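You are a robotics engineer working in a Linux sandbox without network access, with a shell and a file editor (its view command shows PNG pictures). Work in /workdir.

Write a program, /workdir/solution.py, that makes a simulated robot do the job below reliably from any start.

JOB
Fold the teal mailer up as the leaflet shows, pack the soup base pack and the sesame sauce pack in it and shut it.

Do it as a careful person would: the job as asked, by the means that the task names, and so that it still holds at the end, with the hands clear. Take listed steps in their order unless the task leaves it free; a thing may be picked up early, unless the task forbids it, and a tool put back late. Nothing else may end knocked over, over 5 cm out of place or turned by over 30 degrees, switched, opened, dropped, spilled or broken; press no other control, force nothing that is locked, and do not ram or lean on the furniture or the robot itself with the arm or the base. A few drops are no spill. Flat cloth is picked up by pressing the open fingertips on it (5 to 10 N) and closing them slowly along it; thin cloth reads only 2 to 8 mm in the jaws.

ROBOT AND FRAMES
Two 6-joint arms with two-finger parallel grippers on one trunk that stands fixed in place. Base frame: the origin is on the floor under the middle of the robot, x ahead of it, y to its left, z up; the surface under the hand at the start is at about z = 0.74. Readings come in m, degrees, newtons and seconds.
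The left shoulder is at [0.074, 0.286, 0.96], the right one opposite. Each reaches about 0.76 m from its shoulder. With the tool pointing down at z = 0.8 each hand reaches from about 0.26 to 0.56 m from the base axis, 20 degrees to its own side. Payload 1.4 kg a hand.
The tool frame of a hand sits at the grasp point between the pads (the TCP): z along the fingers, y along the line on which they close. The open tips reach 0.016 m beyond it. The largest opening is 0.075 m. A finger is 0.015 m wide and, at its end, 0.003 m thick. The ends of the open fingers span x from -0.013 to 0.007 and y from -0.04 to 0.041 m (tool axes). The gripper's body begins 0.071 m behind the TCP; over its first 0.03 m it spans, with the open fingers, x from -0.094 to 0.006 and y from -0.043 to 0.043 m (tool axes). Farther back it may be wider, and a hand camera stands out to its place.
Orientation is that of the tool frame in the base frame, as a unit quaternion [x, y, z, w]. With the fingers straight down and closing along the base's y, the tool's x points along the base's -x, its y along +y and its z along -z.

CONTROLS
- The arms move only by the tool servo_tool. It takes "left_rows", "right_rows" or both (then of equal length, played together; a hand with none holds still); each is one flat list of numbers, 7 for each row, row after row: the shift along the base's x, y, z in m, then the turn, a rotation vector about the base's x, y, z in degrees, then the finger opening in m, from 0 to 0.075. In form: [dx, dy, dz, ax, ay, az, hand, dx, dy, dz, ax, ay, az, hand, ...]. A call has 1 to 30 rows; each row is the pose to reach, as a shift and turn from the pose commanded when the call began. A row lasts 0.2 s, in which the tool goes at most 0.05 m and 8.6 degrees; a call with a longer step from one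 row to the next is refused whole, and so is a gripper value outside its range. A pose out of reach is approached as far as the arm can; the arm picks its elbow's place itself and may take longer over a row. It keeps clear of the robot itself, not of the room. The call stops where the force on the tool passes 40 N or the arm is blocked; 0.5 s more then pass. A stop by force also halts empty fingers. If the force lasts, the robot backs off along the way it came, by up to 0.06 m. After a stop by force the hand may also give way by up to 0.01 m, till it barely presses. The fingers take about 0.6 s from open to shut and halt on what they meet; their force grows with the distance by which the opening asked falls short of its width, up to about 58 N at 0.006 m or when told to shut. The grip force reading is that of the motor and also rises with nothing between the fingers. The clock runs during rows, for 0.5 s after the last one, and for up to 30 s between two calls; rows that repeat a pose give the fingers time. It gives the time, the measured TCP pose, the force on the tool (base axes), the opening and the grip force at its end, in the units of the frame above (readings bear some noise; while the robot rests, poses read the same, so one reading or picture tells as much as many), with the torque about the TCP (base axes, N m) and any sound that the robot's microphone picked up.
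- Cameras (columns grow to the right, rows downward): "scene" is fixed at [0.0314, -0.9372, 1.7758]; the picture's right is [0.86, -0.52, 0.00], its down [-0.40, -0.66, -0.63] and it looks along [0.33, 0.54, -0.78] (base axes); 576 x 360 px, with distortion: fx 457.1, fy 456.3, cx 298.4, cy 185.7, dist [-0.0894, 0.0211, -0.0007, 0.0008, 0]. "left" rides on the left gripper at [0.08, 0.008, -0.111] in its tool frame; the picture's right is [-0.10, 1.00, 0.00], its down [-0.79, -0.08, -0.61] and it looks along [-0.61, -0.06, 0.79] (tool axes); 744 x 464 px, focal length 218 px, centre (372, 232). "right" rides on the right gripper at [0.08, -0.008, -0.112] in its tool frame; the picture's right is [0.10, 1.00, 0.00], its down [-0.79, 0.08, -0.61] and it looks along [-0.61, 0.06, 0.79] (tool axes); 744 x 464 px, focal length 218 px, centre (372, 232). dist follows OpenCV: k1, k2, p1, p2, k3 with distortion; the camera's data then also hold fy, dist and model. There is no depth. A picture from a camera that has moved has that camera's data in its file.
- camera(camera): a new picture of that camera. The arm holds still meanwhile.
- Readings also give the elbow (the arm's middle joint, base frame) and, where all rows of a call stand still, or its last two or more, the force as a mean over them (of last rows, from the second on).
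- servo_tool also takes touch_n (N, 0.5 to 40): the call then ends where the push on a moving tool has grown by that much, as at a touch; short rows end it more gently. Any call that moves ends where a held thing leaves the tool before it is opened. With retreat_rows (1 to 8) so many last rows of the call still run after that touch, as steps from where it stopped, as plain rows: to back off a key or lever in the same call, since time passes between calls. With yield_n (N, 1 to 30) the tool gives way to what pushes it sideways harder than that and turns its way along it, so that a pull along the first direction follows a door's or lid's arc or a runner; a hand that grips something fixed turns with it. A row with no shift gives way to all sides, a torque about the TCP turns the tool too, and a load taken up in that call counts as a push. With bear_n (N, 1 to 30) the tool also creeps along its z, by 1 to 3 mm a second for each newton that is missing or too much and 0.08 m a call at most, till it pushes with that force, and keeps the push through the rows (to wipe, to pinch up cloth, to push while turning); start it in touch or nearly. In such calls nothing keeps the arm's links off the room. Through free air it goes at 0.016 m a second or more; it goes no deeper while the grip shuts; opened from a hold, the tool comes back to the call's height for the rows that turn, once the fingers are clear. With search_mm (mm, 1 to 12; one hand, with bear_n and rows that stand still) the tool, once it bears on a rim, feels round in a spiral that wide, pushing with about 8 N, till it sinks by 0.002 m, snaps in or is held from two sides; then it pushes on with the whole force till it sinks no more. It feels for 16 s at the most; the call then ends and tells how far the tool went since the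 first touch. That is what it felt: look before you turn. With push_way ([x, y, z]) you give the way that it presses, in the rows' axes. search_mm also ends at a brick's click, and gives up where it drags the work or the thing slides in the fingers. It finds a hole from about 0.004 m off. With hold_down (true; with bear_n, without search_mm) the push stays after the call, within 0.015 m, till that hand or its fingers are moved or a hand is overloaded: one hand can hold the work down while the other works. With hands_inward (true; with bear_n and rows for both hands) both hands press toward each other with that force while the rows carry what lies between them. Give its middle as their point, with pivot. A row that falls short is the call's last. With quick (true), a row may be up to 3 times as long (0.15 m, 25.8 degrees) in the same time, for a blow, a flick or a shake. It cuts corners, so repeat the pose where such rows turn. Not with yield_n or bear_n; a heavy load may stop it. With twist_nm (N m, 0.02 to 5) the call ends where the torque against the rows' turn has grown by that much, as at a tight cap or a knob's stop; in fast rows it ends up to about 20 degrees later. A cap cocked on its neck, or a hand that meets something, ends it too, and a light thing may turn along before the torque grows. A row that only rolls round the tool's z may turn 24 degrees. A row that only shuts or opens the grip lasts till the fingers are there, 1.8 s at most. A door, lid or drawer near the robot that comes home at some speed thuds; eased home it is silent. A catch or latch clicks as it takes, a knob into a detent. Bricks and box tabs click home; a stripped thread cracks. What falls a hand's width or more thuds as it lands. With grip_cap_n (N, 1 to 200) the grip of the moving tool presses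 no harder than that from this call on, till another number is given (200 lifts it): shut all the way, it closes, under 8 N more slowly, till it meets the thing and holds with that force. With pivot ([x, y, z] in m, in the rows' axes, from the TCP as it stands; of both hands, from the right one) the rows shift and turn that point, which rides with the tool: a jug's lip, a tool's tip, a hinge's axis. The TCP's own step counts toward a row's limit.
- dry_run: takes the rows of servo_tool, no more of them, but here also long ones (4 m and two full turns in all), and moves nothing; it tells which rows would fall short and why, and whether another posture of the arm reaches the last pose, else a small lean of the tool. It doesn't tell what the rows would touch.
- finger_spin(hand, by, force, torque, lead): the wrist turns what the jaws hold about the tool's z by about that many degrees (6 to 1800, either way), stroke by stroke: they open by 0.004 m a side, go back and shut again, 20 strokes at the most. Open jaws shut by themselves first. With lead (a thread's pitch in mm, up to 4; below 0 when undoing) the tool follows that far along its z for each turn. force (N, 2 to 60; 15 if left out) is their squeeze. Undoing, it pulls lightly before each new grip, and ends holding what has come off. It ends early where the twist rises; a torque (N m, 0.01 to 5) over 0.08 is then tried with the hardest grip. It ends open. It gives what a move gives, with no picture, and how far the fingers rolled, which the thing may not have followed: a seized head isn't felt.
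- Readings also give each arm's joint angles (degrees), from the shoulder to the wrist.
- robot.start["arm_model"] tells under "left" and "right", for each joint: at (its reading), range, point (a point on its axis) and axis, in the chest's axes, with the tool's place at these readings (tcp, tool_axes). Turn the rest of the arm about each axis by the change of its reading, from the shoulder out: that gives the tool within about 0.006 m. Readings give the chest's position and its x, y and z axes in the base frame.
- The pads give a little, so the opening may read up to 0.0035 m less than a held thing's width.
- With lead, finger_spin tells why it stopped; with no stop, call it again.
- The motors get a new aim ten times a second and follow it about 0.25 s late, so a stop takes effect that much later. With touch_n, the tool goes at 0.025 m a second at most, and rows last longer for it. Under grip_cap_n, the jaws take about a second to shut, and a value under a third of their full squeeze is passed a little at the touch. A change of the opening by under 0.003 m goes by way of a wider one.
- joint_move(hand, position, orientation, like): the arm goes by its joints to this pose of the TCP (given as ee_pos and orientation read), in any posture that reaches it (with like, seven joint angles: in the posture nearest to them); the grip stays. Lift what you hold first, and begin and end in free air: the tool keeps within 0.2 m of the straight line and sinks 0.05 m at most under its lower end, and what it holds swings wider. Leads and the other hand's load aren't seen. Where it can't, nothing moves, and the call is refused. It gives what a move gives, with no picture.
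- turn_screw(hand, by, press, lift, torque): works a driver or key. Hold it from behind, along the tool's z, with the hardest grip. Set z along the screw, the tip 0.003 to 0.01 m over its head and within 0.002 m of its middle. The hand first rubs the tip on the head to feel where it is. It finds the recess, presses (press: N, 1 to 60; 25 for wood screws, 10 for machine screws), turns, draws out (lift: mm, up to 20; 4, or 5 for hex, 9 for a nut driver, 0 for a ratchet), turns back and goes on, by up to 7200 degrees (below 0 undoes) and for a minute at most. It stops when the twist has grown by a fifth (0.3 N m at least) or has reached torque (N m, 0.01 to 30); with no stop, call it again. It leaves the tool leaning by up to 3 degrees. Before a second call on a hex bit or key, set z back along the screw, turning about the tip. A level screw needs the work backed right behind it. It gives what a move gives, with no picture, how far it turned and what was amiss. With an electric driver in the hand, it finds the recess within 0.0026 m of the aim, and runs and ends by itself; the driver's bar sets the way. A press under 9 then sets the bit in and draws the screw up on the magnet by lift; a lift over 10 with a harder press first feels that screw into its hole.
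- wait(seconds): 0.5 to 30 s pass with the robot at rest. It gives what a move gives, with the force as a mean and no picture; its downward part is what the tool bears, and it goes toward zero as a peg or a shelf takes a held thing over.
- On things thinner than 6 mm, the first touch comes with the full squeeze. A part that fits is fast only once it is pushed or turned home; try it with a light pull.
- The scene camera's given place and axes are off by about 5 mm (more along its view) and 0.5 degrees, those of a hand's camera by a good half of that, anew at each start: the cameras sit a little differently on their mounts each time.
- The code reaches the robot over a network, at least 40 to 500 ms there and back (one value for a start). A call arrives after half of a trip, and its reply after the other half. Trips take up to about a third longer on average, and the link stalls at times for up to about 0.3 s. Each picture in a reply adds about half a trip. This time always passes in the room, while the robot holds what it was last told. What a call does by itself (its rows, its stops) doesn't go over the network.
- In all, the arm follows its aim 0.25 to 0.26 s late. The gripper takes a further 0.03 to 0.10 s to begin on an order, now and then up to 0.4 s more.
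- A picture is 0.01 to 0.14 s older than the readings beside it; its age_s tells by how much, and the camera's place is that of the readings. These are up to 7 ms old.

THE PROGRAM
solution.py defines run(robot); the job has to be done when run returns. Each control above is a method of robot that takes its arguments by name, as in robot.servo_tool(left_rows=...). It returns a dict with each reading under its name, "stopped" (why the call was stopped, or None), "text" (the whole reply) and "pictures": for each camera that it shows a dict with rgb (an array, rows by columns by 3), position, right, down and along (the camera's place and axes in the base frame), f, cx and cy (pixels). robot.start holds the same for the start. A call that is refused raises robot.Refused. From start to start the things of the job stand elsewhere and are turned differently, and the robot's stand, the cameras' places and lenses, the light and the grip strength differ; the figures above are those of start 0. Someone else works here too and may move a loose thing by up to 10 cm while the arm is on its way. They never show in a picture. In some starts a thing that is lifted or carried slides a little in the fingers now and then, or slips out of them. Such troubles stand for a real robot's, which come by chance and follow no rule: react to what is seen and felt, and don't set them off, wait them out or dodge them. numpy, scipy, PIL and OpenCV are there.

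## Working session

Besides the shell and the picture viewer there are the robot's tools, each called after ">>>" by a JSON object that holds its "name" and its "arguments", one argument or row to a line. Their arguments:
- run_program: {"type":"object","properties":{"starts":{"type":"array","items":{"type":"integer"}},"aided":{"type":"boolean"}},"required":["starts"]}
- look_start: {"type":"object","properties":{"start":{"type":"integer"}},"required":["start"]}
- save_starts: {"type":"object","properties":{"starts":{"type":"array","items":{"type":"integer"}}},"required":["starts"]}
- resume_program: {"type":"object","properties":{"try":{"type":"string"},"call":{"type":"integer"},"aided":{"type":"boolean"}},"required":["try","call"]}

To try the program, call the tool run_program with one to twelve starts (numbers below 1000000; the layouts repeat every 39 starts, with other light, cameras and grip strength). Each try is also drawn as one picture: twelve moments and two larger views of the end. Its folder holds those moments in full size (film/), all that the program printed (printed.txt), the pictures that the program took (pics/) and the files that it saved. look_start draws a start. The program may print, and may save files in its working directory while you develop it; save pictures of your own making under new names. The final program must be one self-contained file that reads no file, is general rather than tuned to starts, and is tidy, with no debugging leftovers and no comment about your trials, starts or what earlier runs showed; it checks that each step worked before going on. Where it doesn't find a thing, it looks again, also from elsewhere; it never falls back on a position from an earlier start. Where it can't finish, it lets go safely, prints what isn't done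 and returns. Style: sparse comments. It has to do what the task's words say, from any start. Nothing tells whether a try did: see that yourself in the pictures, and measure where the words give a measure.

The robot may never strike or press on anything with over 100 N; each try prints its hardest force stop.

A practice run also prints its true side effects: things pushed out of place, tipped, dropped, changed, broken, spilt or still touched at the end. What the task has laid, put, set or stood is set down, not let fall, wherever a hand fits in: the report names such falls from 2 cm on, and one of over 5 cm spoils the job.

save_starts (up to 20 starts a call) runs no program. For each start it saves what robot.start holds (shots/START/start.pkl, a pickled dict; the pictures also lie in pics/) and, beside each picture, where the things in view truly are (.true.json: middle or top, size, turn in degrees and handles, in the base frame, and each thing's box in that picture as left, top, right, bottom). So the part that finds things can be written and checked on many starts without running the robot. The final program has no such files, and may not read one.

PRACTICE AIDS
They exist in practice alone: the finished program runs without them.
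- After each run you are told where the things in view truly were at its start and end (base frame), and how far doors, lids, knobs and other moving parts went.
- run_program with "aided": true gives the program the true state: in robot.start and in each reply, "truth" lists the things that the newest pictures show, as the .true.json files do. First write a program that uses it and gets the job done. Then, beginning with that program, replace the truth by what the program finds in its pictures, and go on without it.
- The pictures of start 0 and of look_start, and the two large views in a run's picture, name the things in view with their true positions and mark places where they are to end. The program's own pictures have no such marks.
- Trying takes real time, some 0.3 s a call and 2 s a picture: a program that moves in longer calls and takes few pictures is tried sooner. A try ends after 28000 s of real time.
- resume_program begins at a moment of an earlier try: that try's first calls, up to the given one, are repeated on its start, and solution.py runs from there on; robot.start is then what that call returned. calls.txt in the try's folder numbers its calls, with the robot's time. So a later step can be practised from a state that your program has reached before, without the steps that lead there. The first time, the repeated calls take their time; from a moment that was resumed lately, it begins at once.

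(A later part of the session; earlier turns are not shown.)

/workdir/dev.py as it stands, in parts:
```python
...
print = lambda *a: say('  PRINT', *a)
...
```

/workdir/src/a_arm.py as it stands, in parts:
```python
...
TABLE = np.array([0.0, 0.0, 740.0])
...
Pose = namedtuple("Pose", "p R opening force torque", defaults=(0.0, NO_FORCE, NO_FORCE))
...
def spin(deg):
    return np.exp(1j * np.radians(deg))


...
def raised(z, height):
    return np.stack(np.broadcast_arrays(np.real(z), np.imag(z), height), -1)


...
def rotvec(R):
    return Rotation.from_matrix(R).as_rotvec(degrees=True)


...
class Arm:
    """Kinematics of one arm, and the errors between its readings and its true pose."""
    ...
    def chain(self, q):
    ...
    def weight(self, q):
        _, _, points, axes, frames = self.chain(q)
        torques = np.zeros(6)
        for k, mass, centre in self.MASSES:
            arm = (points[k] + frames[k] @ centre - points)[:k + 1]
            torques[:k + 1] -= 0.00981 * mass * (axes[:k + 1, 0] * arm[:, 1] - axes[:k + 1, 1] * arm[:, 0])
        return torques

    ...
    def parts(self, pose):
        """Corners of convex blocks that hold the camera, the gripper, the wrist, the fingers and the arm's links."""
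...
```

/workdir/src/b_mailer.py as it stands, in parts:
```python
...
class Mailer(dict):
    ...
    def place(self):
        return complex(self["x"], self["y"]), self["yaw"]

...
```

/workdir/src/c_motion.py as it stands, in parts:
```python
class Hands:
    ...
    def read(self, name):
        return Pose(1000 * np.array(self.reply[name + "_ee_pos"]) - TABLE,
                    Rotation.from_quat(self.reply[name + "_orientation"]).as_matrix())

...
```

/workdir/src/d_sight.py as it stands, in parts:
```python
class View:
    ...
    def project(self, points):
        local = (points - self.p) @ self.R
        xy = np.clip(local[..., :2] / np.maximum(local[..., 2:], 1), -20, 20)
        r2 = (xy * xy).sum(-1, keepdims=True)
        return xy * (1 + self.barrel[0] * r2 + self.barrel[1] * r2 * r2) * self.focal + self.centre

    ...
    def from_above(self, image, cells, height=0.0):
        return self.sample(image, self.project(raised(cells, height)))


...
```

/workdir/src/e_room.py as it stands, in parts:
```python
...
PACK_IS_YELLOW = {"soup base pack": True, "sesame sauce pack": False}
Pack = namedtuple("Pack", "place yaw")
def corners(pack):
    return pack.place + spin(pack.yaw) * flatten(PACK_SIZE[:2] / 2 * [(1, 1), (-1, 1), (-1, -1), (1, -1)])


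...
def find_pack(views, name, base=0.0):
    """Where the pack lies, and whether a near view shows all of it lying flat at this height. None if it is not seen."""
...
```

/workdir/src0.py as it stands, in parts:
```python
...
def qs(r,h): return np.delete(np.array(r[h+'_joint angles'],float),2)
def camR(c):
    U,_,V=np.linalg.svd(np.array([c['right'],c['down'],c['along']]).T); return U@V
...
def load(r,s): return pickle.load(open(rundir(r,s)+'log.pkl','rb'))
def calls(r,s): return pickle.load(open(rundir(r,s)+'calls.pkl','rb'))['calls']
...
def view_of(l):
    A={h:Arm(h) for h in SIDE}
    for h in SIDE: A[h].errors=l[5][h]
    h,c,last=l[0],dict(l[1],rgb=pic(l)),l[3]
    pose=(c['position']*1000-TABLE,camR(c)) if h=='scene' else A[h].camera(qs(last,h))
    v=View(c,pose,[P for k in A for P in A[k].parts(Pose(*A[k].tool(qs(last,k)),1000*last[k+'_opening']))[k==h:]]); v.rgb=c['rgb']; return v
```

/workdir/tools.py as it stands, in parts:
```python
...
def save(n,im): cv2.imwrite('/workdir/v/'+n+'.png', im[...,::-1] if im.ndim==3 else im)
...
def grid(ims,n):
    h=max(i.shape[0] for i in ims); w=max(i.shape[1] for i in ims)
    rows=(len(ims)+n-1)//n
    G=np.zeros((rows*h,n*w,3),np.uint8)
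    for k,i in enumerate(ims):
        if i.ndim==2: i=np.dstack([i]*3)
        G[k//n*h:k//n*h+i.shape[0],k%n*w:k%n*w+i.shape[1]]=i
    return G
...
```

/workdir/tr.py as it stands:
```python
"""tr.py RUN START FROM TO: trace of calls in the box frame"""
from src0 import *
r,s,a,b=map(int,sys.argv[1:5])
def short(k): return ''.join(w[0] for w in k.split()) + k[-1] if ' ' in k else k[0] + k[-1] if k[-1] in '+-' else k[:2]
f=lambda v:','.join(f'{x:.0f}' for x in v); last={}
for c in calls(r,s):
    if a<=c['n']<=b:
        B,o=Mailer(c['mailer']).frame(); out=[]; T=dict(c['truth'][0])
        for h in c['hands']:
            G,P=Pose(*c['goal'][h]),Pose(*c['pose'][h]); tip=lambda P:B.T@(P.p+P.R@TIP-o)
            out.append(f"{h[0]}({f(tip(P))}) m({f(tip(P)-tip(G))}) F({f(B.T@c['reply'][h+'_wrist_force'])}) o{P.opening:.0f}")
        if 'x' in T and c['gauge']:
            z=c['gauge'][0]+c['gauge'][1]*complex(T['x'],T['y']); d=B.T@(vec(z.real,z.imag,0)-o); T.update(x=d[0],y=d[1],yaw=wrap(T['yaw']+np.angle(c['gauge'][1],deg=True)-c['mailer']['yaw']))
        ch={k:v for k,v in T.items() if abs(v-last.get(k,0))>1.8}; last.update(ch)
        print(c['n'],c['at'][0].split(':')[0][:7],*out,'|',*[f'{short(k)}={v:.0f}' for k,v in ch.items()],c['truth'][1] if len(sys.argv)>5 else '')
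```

```bash
cd /workdir && sed -n '/^PACK/,$p' src/e_room.py | sed -n '1,12p;/^def find_pack/,$p'; grep -n "^def \|^class " src/e_room.py; python3 tr.py 76 43 283 286; python3 - <<'E'
from src0 import *
ims=[]
for s,ns in ((55,(78,)),(76,(63,76))):
    D=load(76,s)
    for l in D['log']:
        if l[4] in ns:
            v=view_of(l); print(s,l[4],[find_pack([v],n) for n in PACK_IS_YELLOW]); ims.append(np.clip(v.rgb*(0.6+0.5*v.free[...,None]),0,255).astype(np.uint8))
save('a',grid(ims,2))
c=[c for c in calls(76,76) if c['n']==77][0]; A=Arm('right'); P=Pose(*c['pose']['right']); print(P.p.round(),*[f"{k}:{p[p[:,0].argmin()].round()}" for k,p in enumerate(A.parts(P))], c['reply']['right_ee_pos'])
E
```

```text
PACK_SIZE = vec(90, 52, 17)
PACK_IS_YELLOW = {"soup base pack": True, "sesame sauce pack": False}
Pack = namedtuple("Pack", "place yaw")


def corners(pack):
    return pack.place + spin(pack.yaw) * flatten(PACK_SIZE[:2] / 2 * [(1, 1), (-1, 1), (-1, -1), (1, -1)])


def pack_pixels(view, name):
    coloured = (view.blue < -0.08) & (0.32 * view.red + 0.68 * view.blue < -0.2)
    return (coloured & ((view.red > 1.3 * view.blue - 0.1) == PACK_IS_YELLOW[name])) * view.free
def find_pack(views, name, base=0.0):
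    """Where the pack lies, and whether a near view shows all of it lying flat at this height. None if it is not seen."""
    masks, cells = [pack_pixels(view, name) for view in views], Floorplan.cells()
    votes = cv2.blur(sum(view.from_above(mask, cells, base + 10) for view, mask in zip(views, masks)), (11, 11))
    if votes.max() < 0.2:
        return None, False
    rough = cells.flat[votes.argmax()]
    patch = rough + flatten(np.moveaxis(np.indices((180, 180)), 0, -1) - 90)
    best = Pack(rough, 0.0), 99.0
    for view, mask in zip(views, masks):
        # Cast onto the level of its top, and onto that down to which its sides show, the pack is what both share.
        shared = True
        for z in np.linspace(PACK_SIZE[2], 0, 3):
            outline = np.argwhere(Floorplan.largest(view.from_above(mask, patch, base + z) > 0.5).T)
            if len(outline) < 500 or view.p[2] > 700:
                break
            shared &= cv2.fillConvexPoly(np.zeros(patch.shape, np.uint8), cv2.convexHull(outline), 1) > 0
            middle, (a, b), yaw = cv2.minAreaRect(np.argwhere(shared))
            misfit = np.abs(vec(max(a, b), min(a, b)) + 1 - PACK_SIZE[:2]).max()
            if misfit < best[1]:
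                best = Pack(patch[0, 0] + complex(*middle), yaw + 90 * (b > a)), misfit
    return best[0], best[1] < 9
3:def hull(z):
7:class Floorplan:
56:def reach(z):
61:class Shoves:
121:def find_blank(views):
142:def corners(pack):
146:def pack_pixels(view, name):
151:def find_pack(views, name, base=0.0):
283 prop_li l(-56,167,141) m(-1,-1,2) F(-2,-8,2) o0 | y=2 fe+=89 fr=74 be+=84 ba=66 fe-=88 
284 prop_li l(-62,80,176) m(-7,20,-6) F(2,8,-3) o0 | y=-1 ba=83 
285 fold_ea l(-218,61,179) m(2,1,-3) F(1,0,-2) o0 | ba=80 be-=84 
286 rise r(45,-11,100) m(0,-1,-5) F(0,-0,-1) o36 | 
55 78 [(None, False), (Pack(place=np.complex128(558.0990142822266-55.00990295410156j), yaw=84.2894058227539), np.False_)]
76 63 [(Pack(place=np.complex128(251.97946166992188+169.44520568847656j), yaw=69.44395446777344), np.False_), (Pack(place=np.complex128(463.01922607421875+162.59616088867188j), yaw=78.69007110595703), np.False_)]
76 76 [(Pack(place=np.complex128(241.35149383544922+141.9851531982422j), yaw=69.14553833007812), np.True_), (Pack(place=np.complex128(428.89232635498047+132.63845825195312j), yaw=82.87498474121094), np.True_)]
[238. 142.  67.] 0:[179.  26. 194.] 1:[172. 146. 157.] 2:[192. 133. 266.] 3:[175. 151. 118.] 4:[268. 116. 118.] 5:[   2. -323.  232.] 6:[  85. -117.  346.] 7:[180. 120. 349.] [0.2225, 0.1757, 0.8159]
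```

View /workdir/v/a.png

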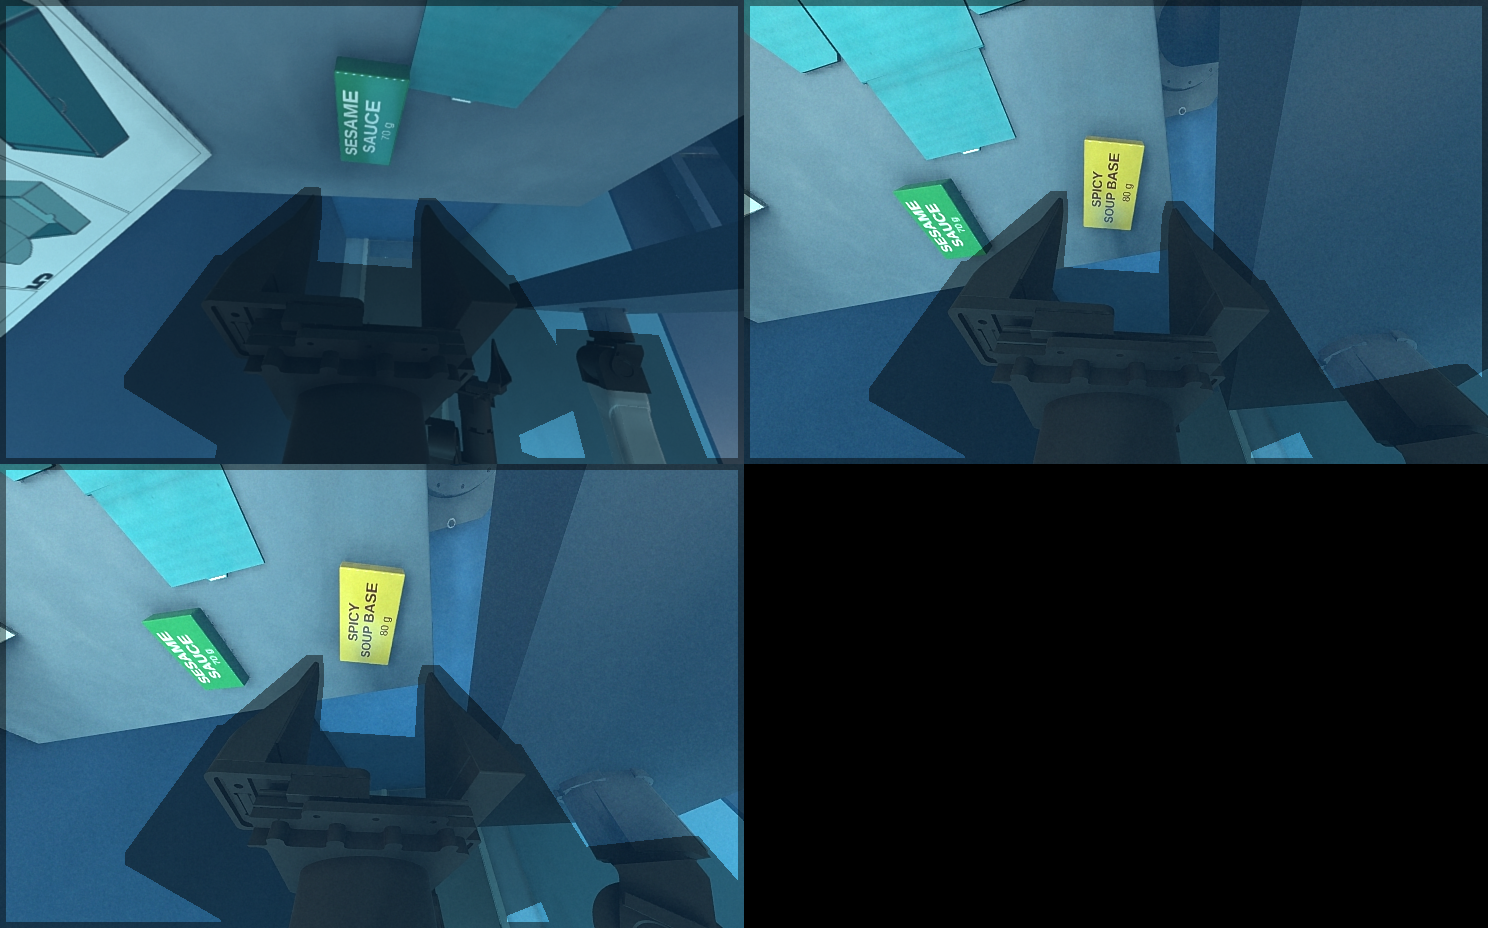

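```bash
cd /workdir && cat > pk.py <<'E'
"""collects the close looks at packs"""
from src0 import *
import re,os
out=[]
for d in sorted(glob.glob('runs/07[3-9]*')+glob.glob('runs/08*')):
    r,s=map(int,re.findall(r'\d+',d))
    if not os.path.exists(d+'/calls.pkl'): continue
    D=load(r,s); picks=[(int(m[1]),m[2]) for m in re.finditer(r'(?m)^(\d+) t\d+ (?:pick|put_down) (\w+)',open(d+'/log.txt').read())]
    for n,w in picks:
        l=next((l for l in D['log'] if l[4]>n),None); name=[k for k in PACK_IS_YELLOW if k.startswith(w)][0]
        if l and l[4]<n+7 and any(t['name']==name for t in l[2] or []): out.append((r,s,name,l))
pickle.dump(out,open('packs.pkl','wb')); print(len(out))
E
python3 pk.py; python3 - <<'E'
from src0 import *
rows=[]
for r,s,name,l in pickle.load(open('packs.pkl','rb')):
    if PACK_IS_YELLOW[name]: continue
    v=view_of(l); p,ok=find_pack([v],name)
    if (r,s)==(76,55): p=Pack(546-33j,85)
    if p is None: print(r,s,l[4],'none'); continue
    g=p.place+spin(p.yaw)*(np.linspace(-36,36,19)[:,None]+1j*np.linspace(-20,20,11)); ring=p.place+spin(p.yaw)*(np.linspace(-40,40,19)[:,None]+1j*np.array([-45,-40,40,45]))
    b=v.from_above(v.blue,g,17); rd=v.from_above(v.red,g,17); bb=v.from_above(v.blue,ring); rr=v.from_above(v.red,ring); teal=v.teal>0.9
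    rows.append((np.percentile(b,30,axis=1).max(),r,s,l[4],int(ok),np.median(b),np.median(rd),np.median(bb),np.median(rr),np.median(v.blue[teal]) if teal.sum()>2000 else 9,np.median(v.red[teal]) if teal.sum()>2000 else 9))
for r in sorted(rows)[::-1][:16]+sorted(rows)[::12]: print(*[f'{x:.2f}' if isinstance(x,(float,np.floating)) else x for x in r])
E
```

```text
214
0.22 76 55 106 0 0.04 -0.62 0.21 -0.51 0.14 -1.00
0.02 76 55 78 0 0.01 -0.97 0.21 -0.51 0.14 -1.01
0.01 76 55 148 0 0.01 -0.92 0.21 -0.51 0.14 -1.00
0.01 76 55 120 0 0.01 -0.98 0.21 -0.50 0.14 -0.98
0.01 76 55 134 0 0.00 -0.92 0.21 -0.50 0.15 -1.00
0.01 76 55 92 0 0.00 -0.97 0.21 -0.50 0.14 -1.00
-0.04 73 11 99 1 -0.08 -0.89 0.23 -0.53 0.16 -0.98
-0.06 75 47 104 1 -0.10 -0.80 0.16 -0.99 0.12 -1.00
-0.07 73 9 91 1 -0.11 -0.66 0.14 -0.90 0.12 -0.89
-0.08 76 46 112 1 -0.10 -0.81 0.20 -0.67 0.14 -0.92
-0.08 75 53 102 1 -0.14 -0.76 0.15 -0.90 0.13 -0.94
-0.09 73 0 79 1 -0.12 -0.90 0.19 -0.47 0.10 -0.91
-0.09 73 9 89 1 -0.14 -0.81 0.14 -0.88 0.12 -0.89
-0.09 73 11 112 1 -0.12 -0.76 0.20 -0.40 0.12 -0.92
-0.09 75 41 100 1 -0.11 -0.78 0.15 -0.46 0.09 -0.92
-0.10 75 53 104 1 -0.15 -0.79 0.16 -0.90 0.13 -0.94
-0.37 76 52 364 1 -0.41 -0.64 0.03 -0.19 9 9
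-0.23 75 60 76 1 -0.24 -0.82 0.18 -0.48 0.08 -0.92
-0.21 75 75 107 1 -0.23 -0.64 0.14 -0.27 9 9
-0.20 73 17 79 1 -0.23 -0.84 0.17 -0.41 0.09 -0.92
-0.17 73 15 89 1 -0.20 -0.54 0.10 -0.20 0.02 -0.74
-0.16 73 15 76 1 -0.19 -0.65 0.12 -0.52 0.04 -0.80
-0.15 76 46 110 1 -0.16 -0.87 0.15 -0.63 0.11 -0.90
-0.12 73 9 398 1 -0.15 -0.58 0.16 -0.31 9 9
-0.09 75 41 100 1 -0.11 -0.78 0.15 -0.46 0.09 -0.92
0.01 76 55 148 0 0.01 -0.92 0.21 -0.51 0.14 -1.00
```

```bash
cd /workdir && sed -n '7,56p' src/e_room.py; python3 - <<'E'
from src0 import *
rows=[]; cells=np.arange(250,600,10)[:,None]+1j*np.arange(-550,80,10)
for r,s,name,l in pickle.load(open('packs.pkl','rb')):
    if PACK_IS_YELLOW[name]: continue
    v=view_of(l); p,ok=find_pack([v],name)
    if (r,s)==(76,55): p=Pack(546-33j,85)
    g=p.place+spin(p.yaw)*(np.linspace(-36,36,19)[:,None]+1j*np.linspace(-20,20,11))
    b=np.percentile(v.from_above(v.blue,g,17),30,axis=1).max(); f=v.from_above(v.free,cells)>0.5; ref=np.median(v.from_above(v.blue,cells)[f]); ref2=np.median(v.blue[:230,150:600][v.free[:230,150:600]>0])
    teal=(cv2.erode(v.teal,np.ones((9,9)))>0.9).astype(np.uint8); cv2.fillConvexPoly(teal,cv2.convexHull(v.project(raised(p.place+1.5*(corners(p)-p.place),10)).astype(np.int32)),0); t=np.percentile(v.blue[teal>0],2) if teal.sum()>2000 else 9
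    rows.append((b-ref,t-ref,ref,ref2-ref,r,s,l[4]))
f=lambda r:print(*[f'{x:.2f}' if isinstance(x,(float,np.floating)) else x for x in r])
for r in sorted(rows)[::-1][:12]: f(r)
print()
for r in sorted(rows,key=lambda r:r[1])[:10]: f(r)
E
```

```text
class Floorplan:
    """Maps of the table, indexed by points given as complex numbers x + iy."""

    CELL, ORIGIN, SHAPE = 5.0, complex(0, -800), (200, 280)

    def __init__(self, views, mailer):
        """Tells table from floor by its tint next to the blank; clutter is what is white or red."""
        cells, blank = self.cells(), self.cover(map(flatten, mailer.polygons()))
        layers = np.array([view.from_above(cv2.merge([view.light, view.red, view.blue, view.free]), cells)
                           for view in views])
        colour = np.ma.median(np.ma.masked_where(np.repeat(layers[..., 3:] < 0.9, 3, -1), layers[..., :3]), axis=0)
        colour -= np.ma.median(colour[np.abs(self.distance(blank) - 30) < 15], axis=0)
        light, red, blue = np.moveaxis(colour.filled(0), -1, 0)
        white = (light > 0.55 * np.percentile(light, 98)) & (blue - red < 0.1) & (blue > -0.25)
        white = cv2.morphologyEx(white.astype(np.uint8), cv2.MORPH_OPEN, np.ones((3, 3)))
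        clutter = self.cover([hull(cells[self.largest(white, 11)])]) | (red > 0.5)
        table = self.largest(((blue - red < 0.36) & ~colour.mask[..., 0]) | blank)
        self.on_table, self.clear = self.distance(~table) - self.distance(table), self.distance(clutter)

    @staticmethod
    def largest(mask, gap=5):
        """The largest patch of the mask, with small gaps closed."""
        mask = cv2.morphologyEx(mask.astype(np.uint8), cv2.MORPH_CLOSE, np.ones((gap, gap)))
        labels = cv2.connectedComponents(cv2.morphologyEx(mask, cv2.MORPH_OPEN, np.ones((3, 3))))[1]
        return labels == 1 + np.bincount(labels.ravel(), minlength=2)[1:].argmax()

    @classmethod
    def cells(cls):
        i, j = np.indices(cls.SHAPE)
        return cls.ORIGIN + cls.CELL * (i + 1j * j)

    @classmethod
    def distance(cls, mask):
        return cls.CELL * np.minimum(cv2.distanceTransform((~mask).astype(np.uint8), cv2.DIST_L2, 5), 1000)

    @classmethod
    def cover(cls, polygons):
        mask = np.zeros(cls.SHAPE, np.uint8)
        for polygon in filter(len, polygons):
            z = (np.asarray(polygon) - cls.ORIGIN) / cls.CELL
            cv2.fillPoly(mask, [np.c_[z.imag, z.real].round().astype(np.int32)], 1)
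        return mask > 0

    @classmethod
    def read(cls, grid, z):
        z = (np.asarray(z) - cls.ORIGIN) / cls.CELL + (0.5 + 0.5j)
        return grid[np.clip(z.real.astype(int), 0, cls.SHAPE[0] - 1), np.clip(z.imag.astype(int), 0, cls.SHAPE[1] - 1)]


def reach(z):
0.03 -0.06 0.19 -0.00 76 55 106
-0.17 -0.06 0.19 -0.01 76 55 120
-0.17 -0.06 0.19 -0.00 76 55 148
-0.17 -0.06 0.19 -0.00 76 55 78
-0.18 -0.06 0.19 -0.01 76 55 134
-0.18 -0.06 0.19 -0.00 76 55 92
-0.19 -0.03 0.09 0.01 75 41 100
-0.19 -0.03 0.13 0.06 75 47 104
-0.19 -0.03 0.15 0.06 73 11 99
-0.19 -0.03 0.12 0.02 73 9 91
-0.20 -0.03 0.11 0.07 73 0 79
-0.21 -0.03 0.09 0.07 73 6 93

-0.37 -0.10 0.22 -0.02 73 19 92
-0.36 -0.08 0.15 0.01 76 58 89
-0.24 -0.08 0.13 0.00 76 51 78
-0.26 -0.07 0.10 0.04 75 64 98
-0.29 -0.07 0.16 -0.01 75 75 96
-0.36 -0.07 0.12 0.01 73 27 91
-0.35 -0.06 0.12 0.01 73 27 77
-0.27 -0.06 0.10 0.03 73 15 74
-0.18 -0.06 0.19 -0.00 76 55 92
-0.28 -0.06 0.11 0.03 73 15 63
numpy/_core/fromnumeric.py:3860: RuntimeWarning: Mean of empty slice.
  return _methods._mean(a, axis=axis, dtype=dtype,
numpy/_core/_methods.py:144: RuntimeWarning: invalid value encountered in divide
  ret = ret.dtype.type(ret / rcount)
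```

```bash
cd /workdir && python3 - <<'E'
from src0 import *
rows=[]
for s in (55,76,58,59,46):
  for l in load(76,s)['log']:
    h=l[0]
    if h=='scene': continue
    R=Rotation.from_quat(l[3][h+'_orientation']).as_matrix(); p=1000*np.array(l[3][h+'_ee_pos'])+R@Arm(h).mount[0]
    P,Q=Arm(h).chain(qs(l[3],h))[:2]
    rows.append((np.linalg.norm(p-1000*l[1]['position']),np.linalg.norm(rotvec(camR(l[1])@(R@Arm(h).mount[1]).T)),s,l[4],l[1].get('age_s')))
print(np.percentile([r[0] for r in rows],[50,90,99]))
for r in sorted(rows)[::-1][:5]+[r for r in rows if r[2:4] in((76,63),(55,106))]: print(r)
for s,n in ((76,62),(76,75),(55,105),(55,91)):
    c=[c for c in calls(76,s) if c['n']==n][0]; G,P=Pose(*c['goal']['right']),Pose(*c['pose']['right']); print(c['at'],G.p,P.p-G.p,rotvec(P.R@G.R.T),c['reply']['right_joint angles'])
ims=[]
for s,ns in ((55,(92,106)),(76,(63,76))):
    for l in load(76,s)['log']:
        if l[4] in ns:
            v=view_of(l); im=np.clip(v.rgb*(0.4+0.7*v.free[...,None]),0,255).astype(np.uint8); cv2.polylines(im,[v.project(raised(corners(Pack(546-33j,85) if s==55 else Pack(240+141j,69)),17)).astype(np.int32)],True,(255,0,0),1); ims.append(im[:300,150:600])
save('a',grid(ims,4))
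E
```

```text
[0.75 1.21 1.84]
(np.float64(8.208691264242663), np.float64(1.6891467368747426), 58, 167, 0.102)
(np.float64(7.069876892018296), np.float64(0.8003235418730744), 55, 120, 0.018)
(np.float64(3.7959957185096074), np.float64(0.5690800842060162), 55, 92, 0.019)
(np.float64(2.350227505271265), np.float64(0.3407204536255618), 55, 134, 0.029)
(np.float64(1.9569482417868693), np.float64(0.2029114329574072), 55, 148, 0.045)
(np.float64(1.0944607136433238), np.float64(0.47632663713517703), 55, 106, 0.025)
(np.float64(1.7019253406920845), np.float64(0.39082135332372203), 76, 63, 0.024)
['enter:894', 'approach:906'] [236.96 140.09 106.  ] [0.5  2.62 6.41] [ 1.39 -0.51 -0.04] [70.6, 65.8, 0.0, 30.2, 75.9, 89.0, 2.7]
['enter:894', 'approach:906'] [236.42 138.61 106.05] [-2.05  1.05  0.59] [ 0.12 -0.01  0.07] [70.8, 52.1, 0.0, 56.9, 56.2, 88.9, 2.6]
['enter:894', 'approach:906'] [544.81 -51.49 104.61] [-0.26 -0.33 -0.44] [-0.37  0.39 -0.1 ] [21.4, 64.3, 0.0, 38.2, 67.7, 62.5, -59.8]
['enter:894', 'approach:906'] [537.97 -48.28 104.61] [3.26 0.1  8.66] [ 0.26 -1.05 -0.21] [22.0, 59.0, 0.0, 46.7, 61.4, 63.3, -56.4]
```

View /workdir/v/a.png

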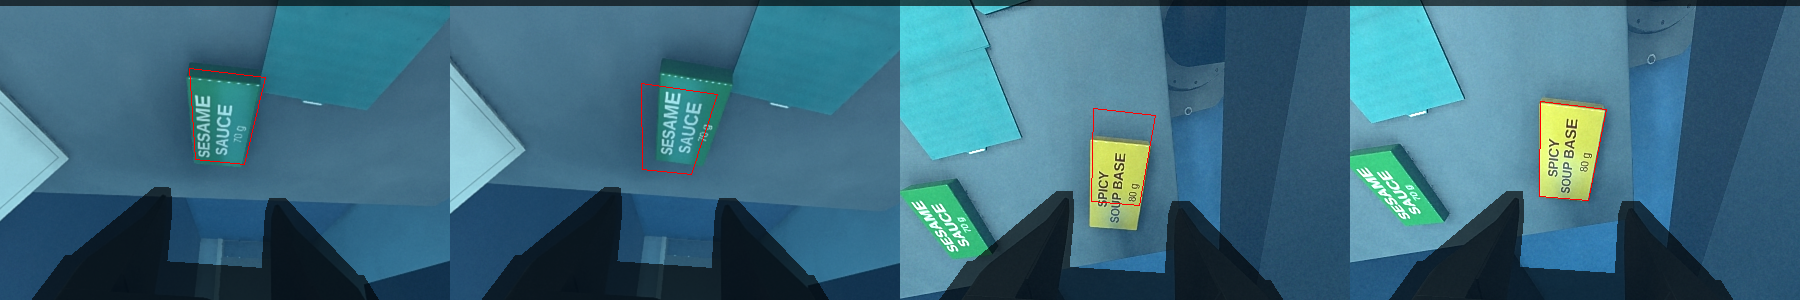

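```bash
cd /workdir && python3 - <<'E'
from src0 import *
for s,ns in ((55,(78,92,106,120,134,148)),(76,(63,76,91,106))):
    for l in load(76,s)['log']:
        if l[4] in ns:
            h=l[0]; A=Arm(h); A.errors=l[5][h]; q=qs(l[3],h); R=Rotation.from_quat(l[3][h+'_orientation']).as_matrix(); p=1000*np.array(l[3][h+'_ee_pos'])-TABLE; P,Q=A.chain(q)[:2]
            print(s,l[4],q,P-p,rotvec(Q@R.T),'load',A.weight(q)[3:],find_pack([view_of(l)],list(PACK_IS_YELLOW)[s==55])[0].place.round())
    print(A.errors)
E
```

```text
55 78 [ 22.1  60.   45.3  62.8  63.  -57.3] [ 0.2  -0.02  0.07] [ 0.01 -0.05  0.05] load [ 0.28  0.14 -0.  ] (558-55j)Traceback (most recent call last):
  File "<stdin>", line 6, in <module>
AttributeError: 'NoneType' object has no attribute 'place'
```

```bash
cd /workdir && wc -l src/*.py && cat src/a_arm.py src/b_mailer.py
```

```text
  242 src/a_arm.py
  116 src/b_mailer.py
  137 src/c_motion.py
  179 src/d_sight.py
  172 src/e_room.py
  165 src/f_eyes.py
  444 src/h_folds.py
  198 src/i_table.py
  160 src/j_job.py
 1813 total
"""Folds a roll-end mailer with two arms, packs two packs in it and shuts it.

Lengths are in mm and angles in degrees. The world frame is the base frame lowered to the table top.
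The box frame sits under the middle of the box's floor: x to its right side, y toward its lid, z up.
"""
import re
from collections import namedtuple
from contextlib import suppress
from functools import partial
from itertools import product

import cv2
import numpy as np
from scipy.optimize import least_squares
from scipy.spatial import ConvexHull
from scipy.spatial.transform import Rotation

TABLE = np.array([0.0, 0.0, 740.0])
SIDE = {"left": 1, "right": -1}
HAND = {1: "right", -1: "left"}
OTHER = {"left": "right", "right": "left"}
DOWN = np.diag([-1.0, 1.0, -1.0])
WIDE = 75.0
SHELF = 165.0  # front edge of the plate that carries the arms
TIP = np.array([1.5, 0.0, 16.0])
NO_FORCE = np.zeros(3)

# A pose of the tool, its opening, and the force and torque that the fingertips are to put on what they touch.
Pose = namedtuple("Pose", "p R opening force torque", defaults=(0.0, NO_FORCE, NO_FORCE))


class Failed(Exception):
    """A step could not be done."""


def vec(*values):
    return np.array(values, float)


def unit(v):
    v = np.asarray(v, float)
    return v / (np.linalg.norm(v, axis=-1, keepdims=True) + 1e-12)


def sin(deg):
    return np.sin(np.radians(deg))


def cos(deg):
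    return np.cos(np.radians(deg))


def heading(v):
    return np.degrees(np.arctan2(v[1], v[0]))


def spin(deg):
    return np.exp(1j * np.radians(deg))


def flatten(points):
    """Points of the table are complex numbers x + iy."""
    return points[..., 0] + 1j * points[..., 1]


def raised(z, height):
    return np.stack(np.broadcast_arrays(np.real(z), np.imag(z), height), -1)


def wrap(deg, period=360.0):
    return (deg + period / 2) % period - period / 2


def rot(axis, deg):
    i, j = {"x": (1, 2), "y": (2, 0), "z": (0, 1)}[axis]
    R = np.eye(3)
    R[i, i] = R[j, j] = cos(deg)
    R[j, i] = sin(deg)
    R[i, j] = -R[j, i]
    return R


def turn(rotvec):
    return cv2.Rodrigues(np.radians(np.asarray(rotvec, float)))[0]


def rotvec(R):
    return Rotation.from_matrix(R).as_rotvec(degrees=True)


def block(middle, half):
    return vec(*middle) + vec(*half) * [(x, y, z) for x in (-1, 1) for y in (-1, 1) for z in (-1, 1)]


def facing(along, camera):
    """The tool's orientation with its fingers along one direction and its camera toward another."""
    z, y = unit(along), unit(np.cross(along, camera))
    return np.array([np.cross(y, z), y, z]).T


def tip_at(point, R, opening=0.0, force=NO_FORCE):
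    return Pose(vec(*point) - R @ TIP, R, opening, vec(*force))


def backed(pose, distance):
    return pose._replace(p=pose.p - distance * pose.R[:, 2])


def blend(a, b, t):
    return Pose(*(x + t * (y - x) for x, y in zip(a, b)))._replace(R=turn(t * rotvec(b.R @ a.R.T)) @ a.R)


def stride(a, b, step, swing):
    """How many steps of this length and turn lie between two poses."""
    return max(np.linalg.norm(b.p - a.p) / step, np.linalg.norm(rotvec(b.R @ a.R.T)) / swing)


class Arm:
    """Kinematics of one arm, and the errors between its readings and its true pose."""

    LIMITS = vec((-148, 173), (-88, 118), (22, 175), (-88, 88), (2, 178), (-118, 118))
    UPPER, FORE, BEND, DROP = 264.0, np.hypot(245, 60), heading((245, 60)), 74.0
    HAND = vec(44, 0, 166.3)
    STIFFNESS = vec(80, 80, 80, 10, 10, 10)
    MASSES = ((1, 1.47, (0, 0, 130)), (2, 0.98, (-54, 0, 122)), (3, 0.47, (6, 0, -57)),
              (4, 0.4, (0, 0, 0)), (5, 0.6, (-10, 0, -70)))
    SAG = vec(0.04, 0.04, 0.16, 0.35, 0.85, 0.85)
    # Spread of the errors: joint zeros, sag, the arm's seat (shift, tilt), the camera's seat (shift, turn).
    SPREAD = np.r_[2, 2, 2, 4, 2, 3, 0.04, 0.08, 0.2, 0.2, 6, 6, 5, 0.5, 0.7, 2, 2, 2, 0.2, 0.2, 0.2]

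    def __init__(self, name):
        self.name, self.side = name, SIDE[name]
        self.seat = vec(60, 300 * self.side, 220)
        self.errors = np.zeros(len(self.SPREAD))
        self.mount = vec(80, 7.85 * self.side, -111.6), rot("z", 180 + 5.65 * self.side) @ rot("y", 37.73) @ rot("z", -90)

    def chain(self, q):
        s = self.side
        links = ((2, -s, 0, self.seat), (1, 1, 0, (20, 0, 0)), (1, 1, 0, (0, 0, self.UPPER)),
                 (1, 1, 180, (-60, 0, 245)), (0, s, 90, (0, 0, -self.DROP)), (2, s, 0, (0, 0, 0)))
        p, R, points, axes, frames = np.zeros(3), np.eye(3), [], [], []
        for angle, (axis, sign, zero, offset) in zip(q, links):
            p = p + R @ offset
            R = R @ rot("xyz"[axis], sign * (angle - zero))
            points.append(p)
            axes.append(sign * R[:, axis])
            frames.append(R)
        R = R @ DOWN
        return p + R @ self.HAND, R, np.array(points), np.array(axes), frames

    def solve(self, p, R):
        """Joint angles at which the tool reads as this pose; if it is too far, the elbow passes its limit."""
        wrist = p - R @ self.HAND - self.seat
        out, M = flatten(wrist), R @ DOWN
        x_axis, y_axis, z_axis = (flatten(M[..., k]) * np.abs(out) / out for k in range(3))
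        pitch, roll = heading((M[..., 2, 2], z_axis.real)), heading((y_axis.imag, x_axis.imag))
        lean = -np.degrees(np.arcsin(np.clip(z_axis.imag, -1, 1)))
        r, z = np.abs(out) - 20 + self.DROP * sin(pitch), wrist[..., 2] + self.DROP * cos(pitch)
        c = (r * r + z * z - self.UPPER ** 2 - self.FORE ** 2) / (2 * self.UPPER * self.FORE)
        fold = np.degrees(np.arccos(np.clip(c, -1, 0.99))) - 100 * np.maximum(c - 0.99, 0)
        shoulder = heading((z, r)) - heading((self.UPPER + self.FORE * cos(fold), self.FORE * sin(fold)))
        elbow = fold + self.BEND
        return np.stack([-self.side * np.angle(out, deg=True), shoulder, elbow, 180 + pitch - shoulder - elbow,
                         90 + self.side * lean, self.side * roll], -1)

    def slack(self, q):
        return np.minimum(q - self.LIMITS[:, 0], self.LIMITS[:, 1] - q).min(-1)

    def limited(self, q):
        inside = np.clip(q, *self.LIMITS.T)
        inside[1] -= (inside[2] - q[2]) / 2
        return inside

    def torques(self, q, force, torque):
        p, R, points, axes, _ = self.chain(q)
        return np.cross(axes, p + R @ TIP - points) @ force / 1000 + axes @ torque

    def weight(self, q):
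        _, _, points, axes, frames = self.chain(q)
        torques = np.zeros(6)
        for k, mass, centre in self.MASSES:
            arm = (points[k] + frames[k] @ centre - points)[:k + 1]
            torques[:k + 1] -= 0.00981 * mass * (axes[:k + 1, 0] * arm[:, 1] - axes[:k + 1, 1] * arm[:, 0])
        return torques

    def tool(self, q, push=None, errors=None):
        """True pose of the tool at these joint readings."""
        e = self.errors if errors is None else errors
        load = self.weight(q) - (self.torques(q, *push) if np.any(push) else 0)
        p, R = self.chain(q + e[:6] + (self.SAG + np.r_[0, e[6:10], 0]) * load)[:2]
        tilt = turn((e[13], e[14], 0))
        return self.seat + e[10:13] + tilt @ (p - self.seat), tilt @ R

    def camera(self, q, push=None, errors=None):
        e = self.errors if errors is None else errors
        p, R = self.tool(q, push, e)
        return p + R @ (self.mount[0] + e[15:18]), R @ turn(e[18:21]) @ self.mount[1]

    def joints(self, pose):
        """Joint readings at which the tool truly has this pose."""
        p, R = pose.p, pose.R
        for _ in range(3):
            q = self.solve(p, R)
            (read_p, read_R), (true_p, true_R) = self.chain(q)[:2], self.tool(q, pose[3:])
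            p, R = pose.p + read_p - true_p, pose.R @ true_R.T @ read_R
        return self.solve(p, R)

    def aim(self, pose):
        """Joint command that brings the soft arm to this pose while it pushes with the pose's force."""
        q = self.joints(pose)
        return q + np.degrees(self.torques(q, *pose[3:]) / self.STIFFNESS)

    def parts(self, pose):
        """Corners of convex blocks that hold the camera, the gripper, the wrist, the fingers and the arm's links."""
        _, _, joints, _, frames = self.chain(self.solve(pose.p, pose.R))
        half = pose.opening / 2
        blade = vec(*((x, half + y, z) for z, back, thick in ((16, -4, 3), (-52, -78, 25))
                      for x in (7, back) for y in (0, thick)))
        hand = [block((88, 8 * self.side, -122), (22, 22, 22)), block((-44, 0, -70), (51, max(46, half + 26), 22)),
                block((-44, 0, -145), (40, 40, 55)), blade, blade * (1, -1, 1)]
        cube = block((0, 0, 0), (45, 45, 45))
        links = [np.r_[a + cube @ frame.T, b + cube @ frame.T] for a, b, frame in zip(joints[1:4], joints[2:], frames[1:])]
        return [pose.p + part @ pose.R.T for part in hand] + links

    def clearance(self, pose, points):
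        """How far the hand and arm keep from the table and from these points."""
        parts = self.parts(pose)
        planes = (ConvexHull(part).equations for part in parts)
        return min(np.concatenate(parts)[:, 2].min(), *((e[:, :3] @ points.T + e[:, 3:]).max(0).min() for e in planes))

    def sweep(self, a, b):
        """Poses from a to b that keep the fingertips on a line and turn the wrist's joints evenly."""
        qa, qb = self.solve(a.p, a.R), self.solve(b.p, b.R)
        wide = np.linalg.norm(rotvec(b.R @ a.R.T)) > 25
        poses = []
        for t in np.linspace(0, 1, int(np.abs(qb - qa).max() / 13) + 2)[1:-1] if wide else ():
            q, tip = qa + t * (qb - qa), (1 - t) * (a.p + a.R @ TIP) + t * (b.p + b.R @ TIP)
            R = even = self.chain(q)[1]
            for _ in range(3):
                R = rot("z", self.side * (q[0] - self.solve(tip - R @ TIP, R)[0])) @ even
            poses.append(blend(a, b, t)._replace(p=tip - R @ TIP, R=R))
        return poses + [b]


CARD = 3.0
WALL_Y, LID_Y, TUCK_Y, FRONT_EDGE = 51.5, 110.5, 210.0, -109.7
EAR_X, WING_X, WING_EDGE = 85.0, 77.0, 126.2
OUTER_X, TOP_X, INNER_X, FLAP_EDGE = 88.5, 147.4, 154.2, 209.7
MARK = {1: "+", -1: "-"}
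ROLLED = {"outer": 90, "top": 82, "inner": 98, "front ear": 91, "back ear": 91}
Panel = namedtuple("Panel", "parent hinge outward outline")


def make_panels():
    """The panels of the flat blank, parents first. A name ends in + on the right side and in - on the left."""
    def both(half):
        return half + [(-x, y) for x, y in half[::-1] if x]

    middle = {
        "floor": (None, (0, WALL_Y), (0, -1), both([(OUTER_X, -WALL_Y), (OUTER_X, WALL_Y)])),
        "front": ("floor", (0, -WALL_Y), (0, -1), both([(0, -99), (5.5, -100.2), (9.1, -104.7), (10.4, FRONT_EDGE),
                                                        (EAR_X, FRONT_EDGE), (EAR_X, -WALL_Y)])),
        "back": ("floor", (0, WALL_Y), (0, 1), both([(EAR_X, WALL_Y), (EAR_X, LID_Y)])),
        "lid": ("back", (0, LID_Y), (0, 1), both([(WING_X, LID_Y), (WING_X, TUCK_Y)])),
        "tuck": ("lid", (0, TUCK_Y), (0, 1), both([(72.4, TUCK_Y), (72.4, 240.7), (68.1, 252), (59.9, 259.2),
                                                   (51, 261.5)])),
    }
    ear = [(EAR_X, 54.5), (126.6, 54.8), (131.6, 57), (131.6, 92), (106.7, 106.4), (EAR_X, 107.8)]
    right = {
        "front ear": ("front", (EAR_X, 0), [(x, -y) for x, y in ear[::-1]]),
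        "back ear": ("back", (EAR_X, 0), ear),
        "wing": ("lid", (WING_X, 0), [(WING_X, 112), (88.9, 114.6), (99.3, 120.6), (110.8, 131.7),
                                      (WING_EDGE, 153.1), (WING_EDGE, 185.2), (WING_X, 202.5)]),
        "outer": ("floor", (OUTER_X, 0), [(OUTER_X, -51.7), (TOP_X, -53), (TOP_X, 53), (OUTER_X, 51.7)]),
        "top": ("outer", (TOP_X, 0), [(TOP_X, -49), (INNER_X, -48.7), (INNER_X, 48.7), (TOP_X, 49)]),
        "inner": ("top", (INNER_X, 0), [(INNER_X, -48.7), (FLAP_EDGE, -46), (FLAP_EDGE, 46), (INNER_X, 48.7)]),
    }
    panels = {name: Panel(parent, vec(*hinge, CARD / 2), vec(*outward, 0), vec(*outline))
              for name, (parent, hinge, outward, outline) in middle.items()}
    for s, mark in MARK.items():
        for name, (parent, hinge, outline) in right.items():
            panels[name + mark] = Panel(parent + mark * (parent in right), vec(s * hinge[0], 0, CARD / 2),
                                        vec(s, 0, 0), vec(*outline[::s]) * (s, 1))
    return panels


PANELS = make_panels()


def folded(angles):
    """For each panel, the rotation and shift that take it from the flat blank to its place in the box frame."""
    frames = {None: (np.eye(3), np.zeros(3))}
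    for name, panel in PANELS.items():
        R, t = frames[panel.parent]
        x, y, _ = panel.outward * angles.get(name, 0.0)
        fold = rot("x", y) if y else rot("y", -x)
        frames[name] = R @ fold, t + R @ (panel.hinge - fold @ panel.hinge)
    return frames


def spot(name, point, angles):
    """Where a point of the flat blank lies once its panel is folded."""
    R, t = folded(angles)[name]
    return R @ point + t


class Mailer(dict):
    """The mailer's pose (x, y, z, yaw, pitch, roll) and the fold of each panel; what is not named is zero."""

    def __missing__(self, key):
        return 0.0

    def but(self, changes):
        return Mailer({**self, **changes})

    def plus(self, keys, steps):
        return self.but({key: self[key] + step for key, step in zip(keys, steps)})

    def frame(self):
        R = rot("z", self["yaw"]) @ rot("x", self["pitch"]) @ rot("y", self["roll"])
        return R, vec(self["x"], self["y"], self["z"])

    def frames(self):
        (B, origin), local = self.frame(), folded(self)
        R, t = map(np.array, zip(*(local[name] for name in PANELS)))
        return B @ R, t @ B.T + origin

    def polygons(self):
        return [panel.outline @ R[:, :2].T + R[:, 2] * CARD / 2 + t
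                for panel, R, t in zip(PANELS.values(), *self.frames())]

    def rocked(self, tipped):
        """The mailer resting on its floor or, tipped, on its back wall and lid."""
        return self.but(dict(floor=tipped * self["back"]))

    def stances(self):
        """The shapes that it may have taken by itself: a shut lid may spring up, a half-raised back may tip it."""
        if self["lid"] > 70:
            return [self, self.but(dict(lid=52, tuck=25))]
        return [self.rocked(False), self.rocked(True)] if 10 < self["back"] < 45 else [self]

    def curl(self, s):
        return self["top" + MARK[s]] + self["inner" + MARK[s]]

    def place(self):
        return complex(self["x"], self["y"]), self["yaw"]

    def placed(self, z, yaw):
        return self.but(dict(x=z.real, y=z.imag, yaw=yaw))


def dots(polygons):
    """Points strewn over convex polygons."""
    points = []
    for polygon, scale in product(polygons, (1, 0.7, 0.35)):
        ring = scale * polygon + (1 - scale) * (polygon.min(0) + polygon.max(0)) / 2
        points += [np.linspace(a, b, 2 + int(np.linalg.norm(b - a) / 14))[1:] for a, b in zip(ring, np.roll(ring, 1, 0))]
    return np.concatenate(points)
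```

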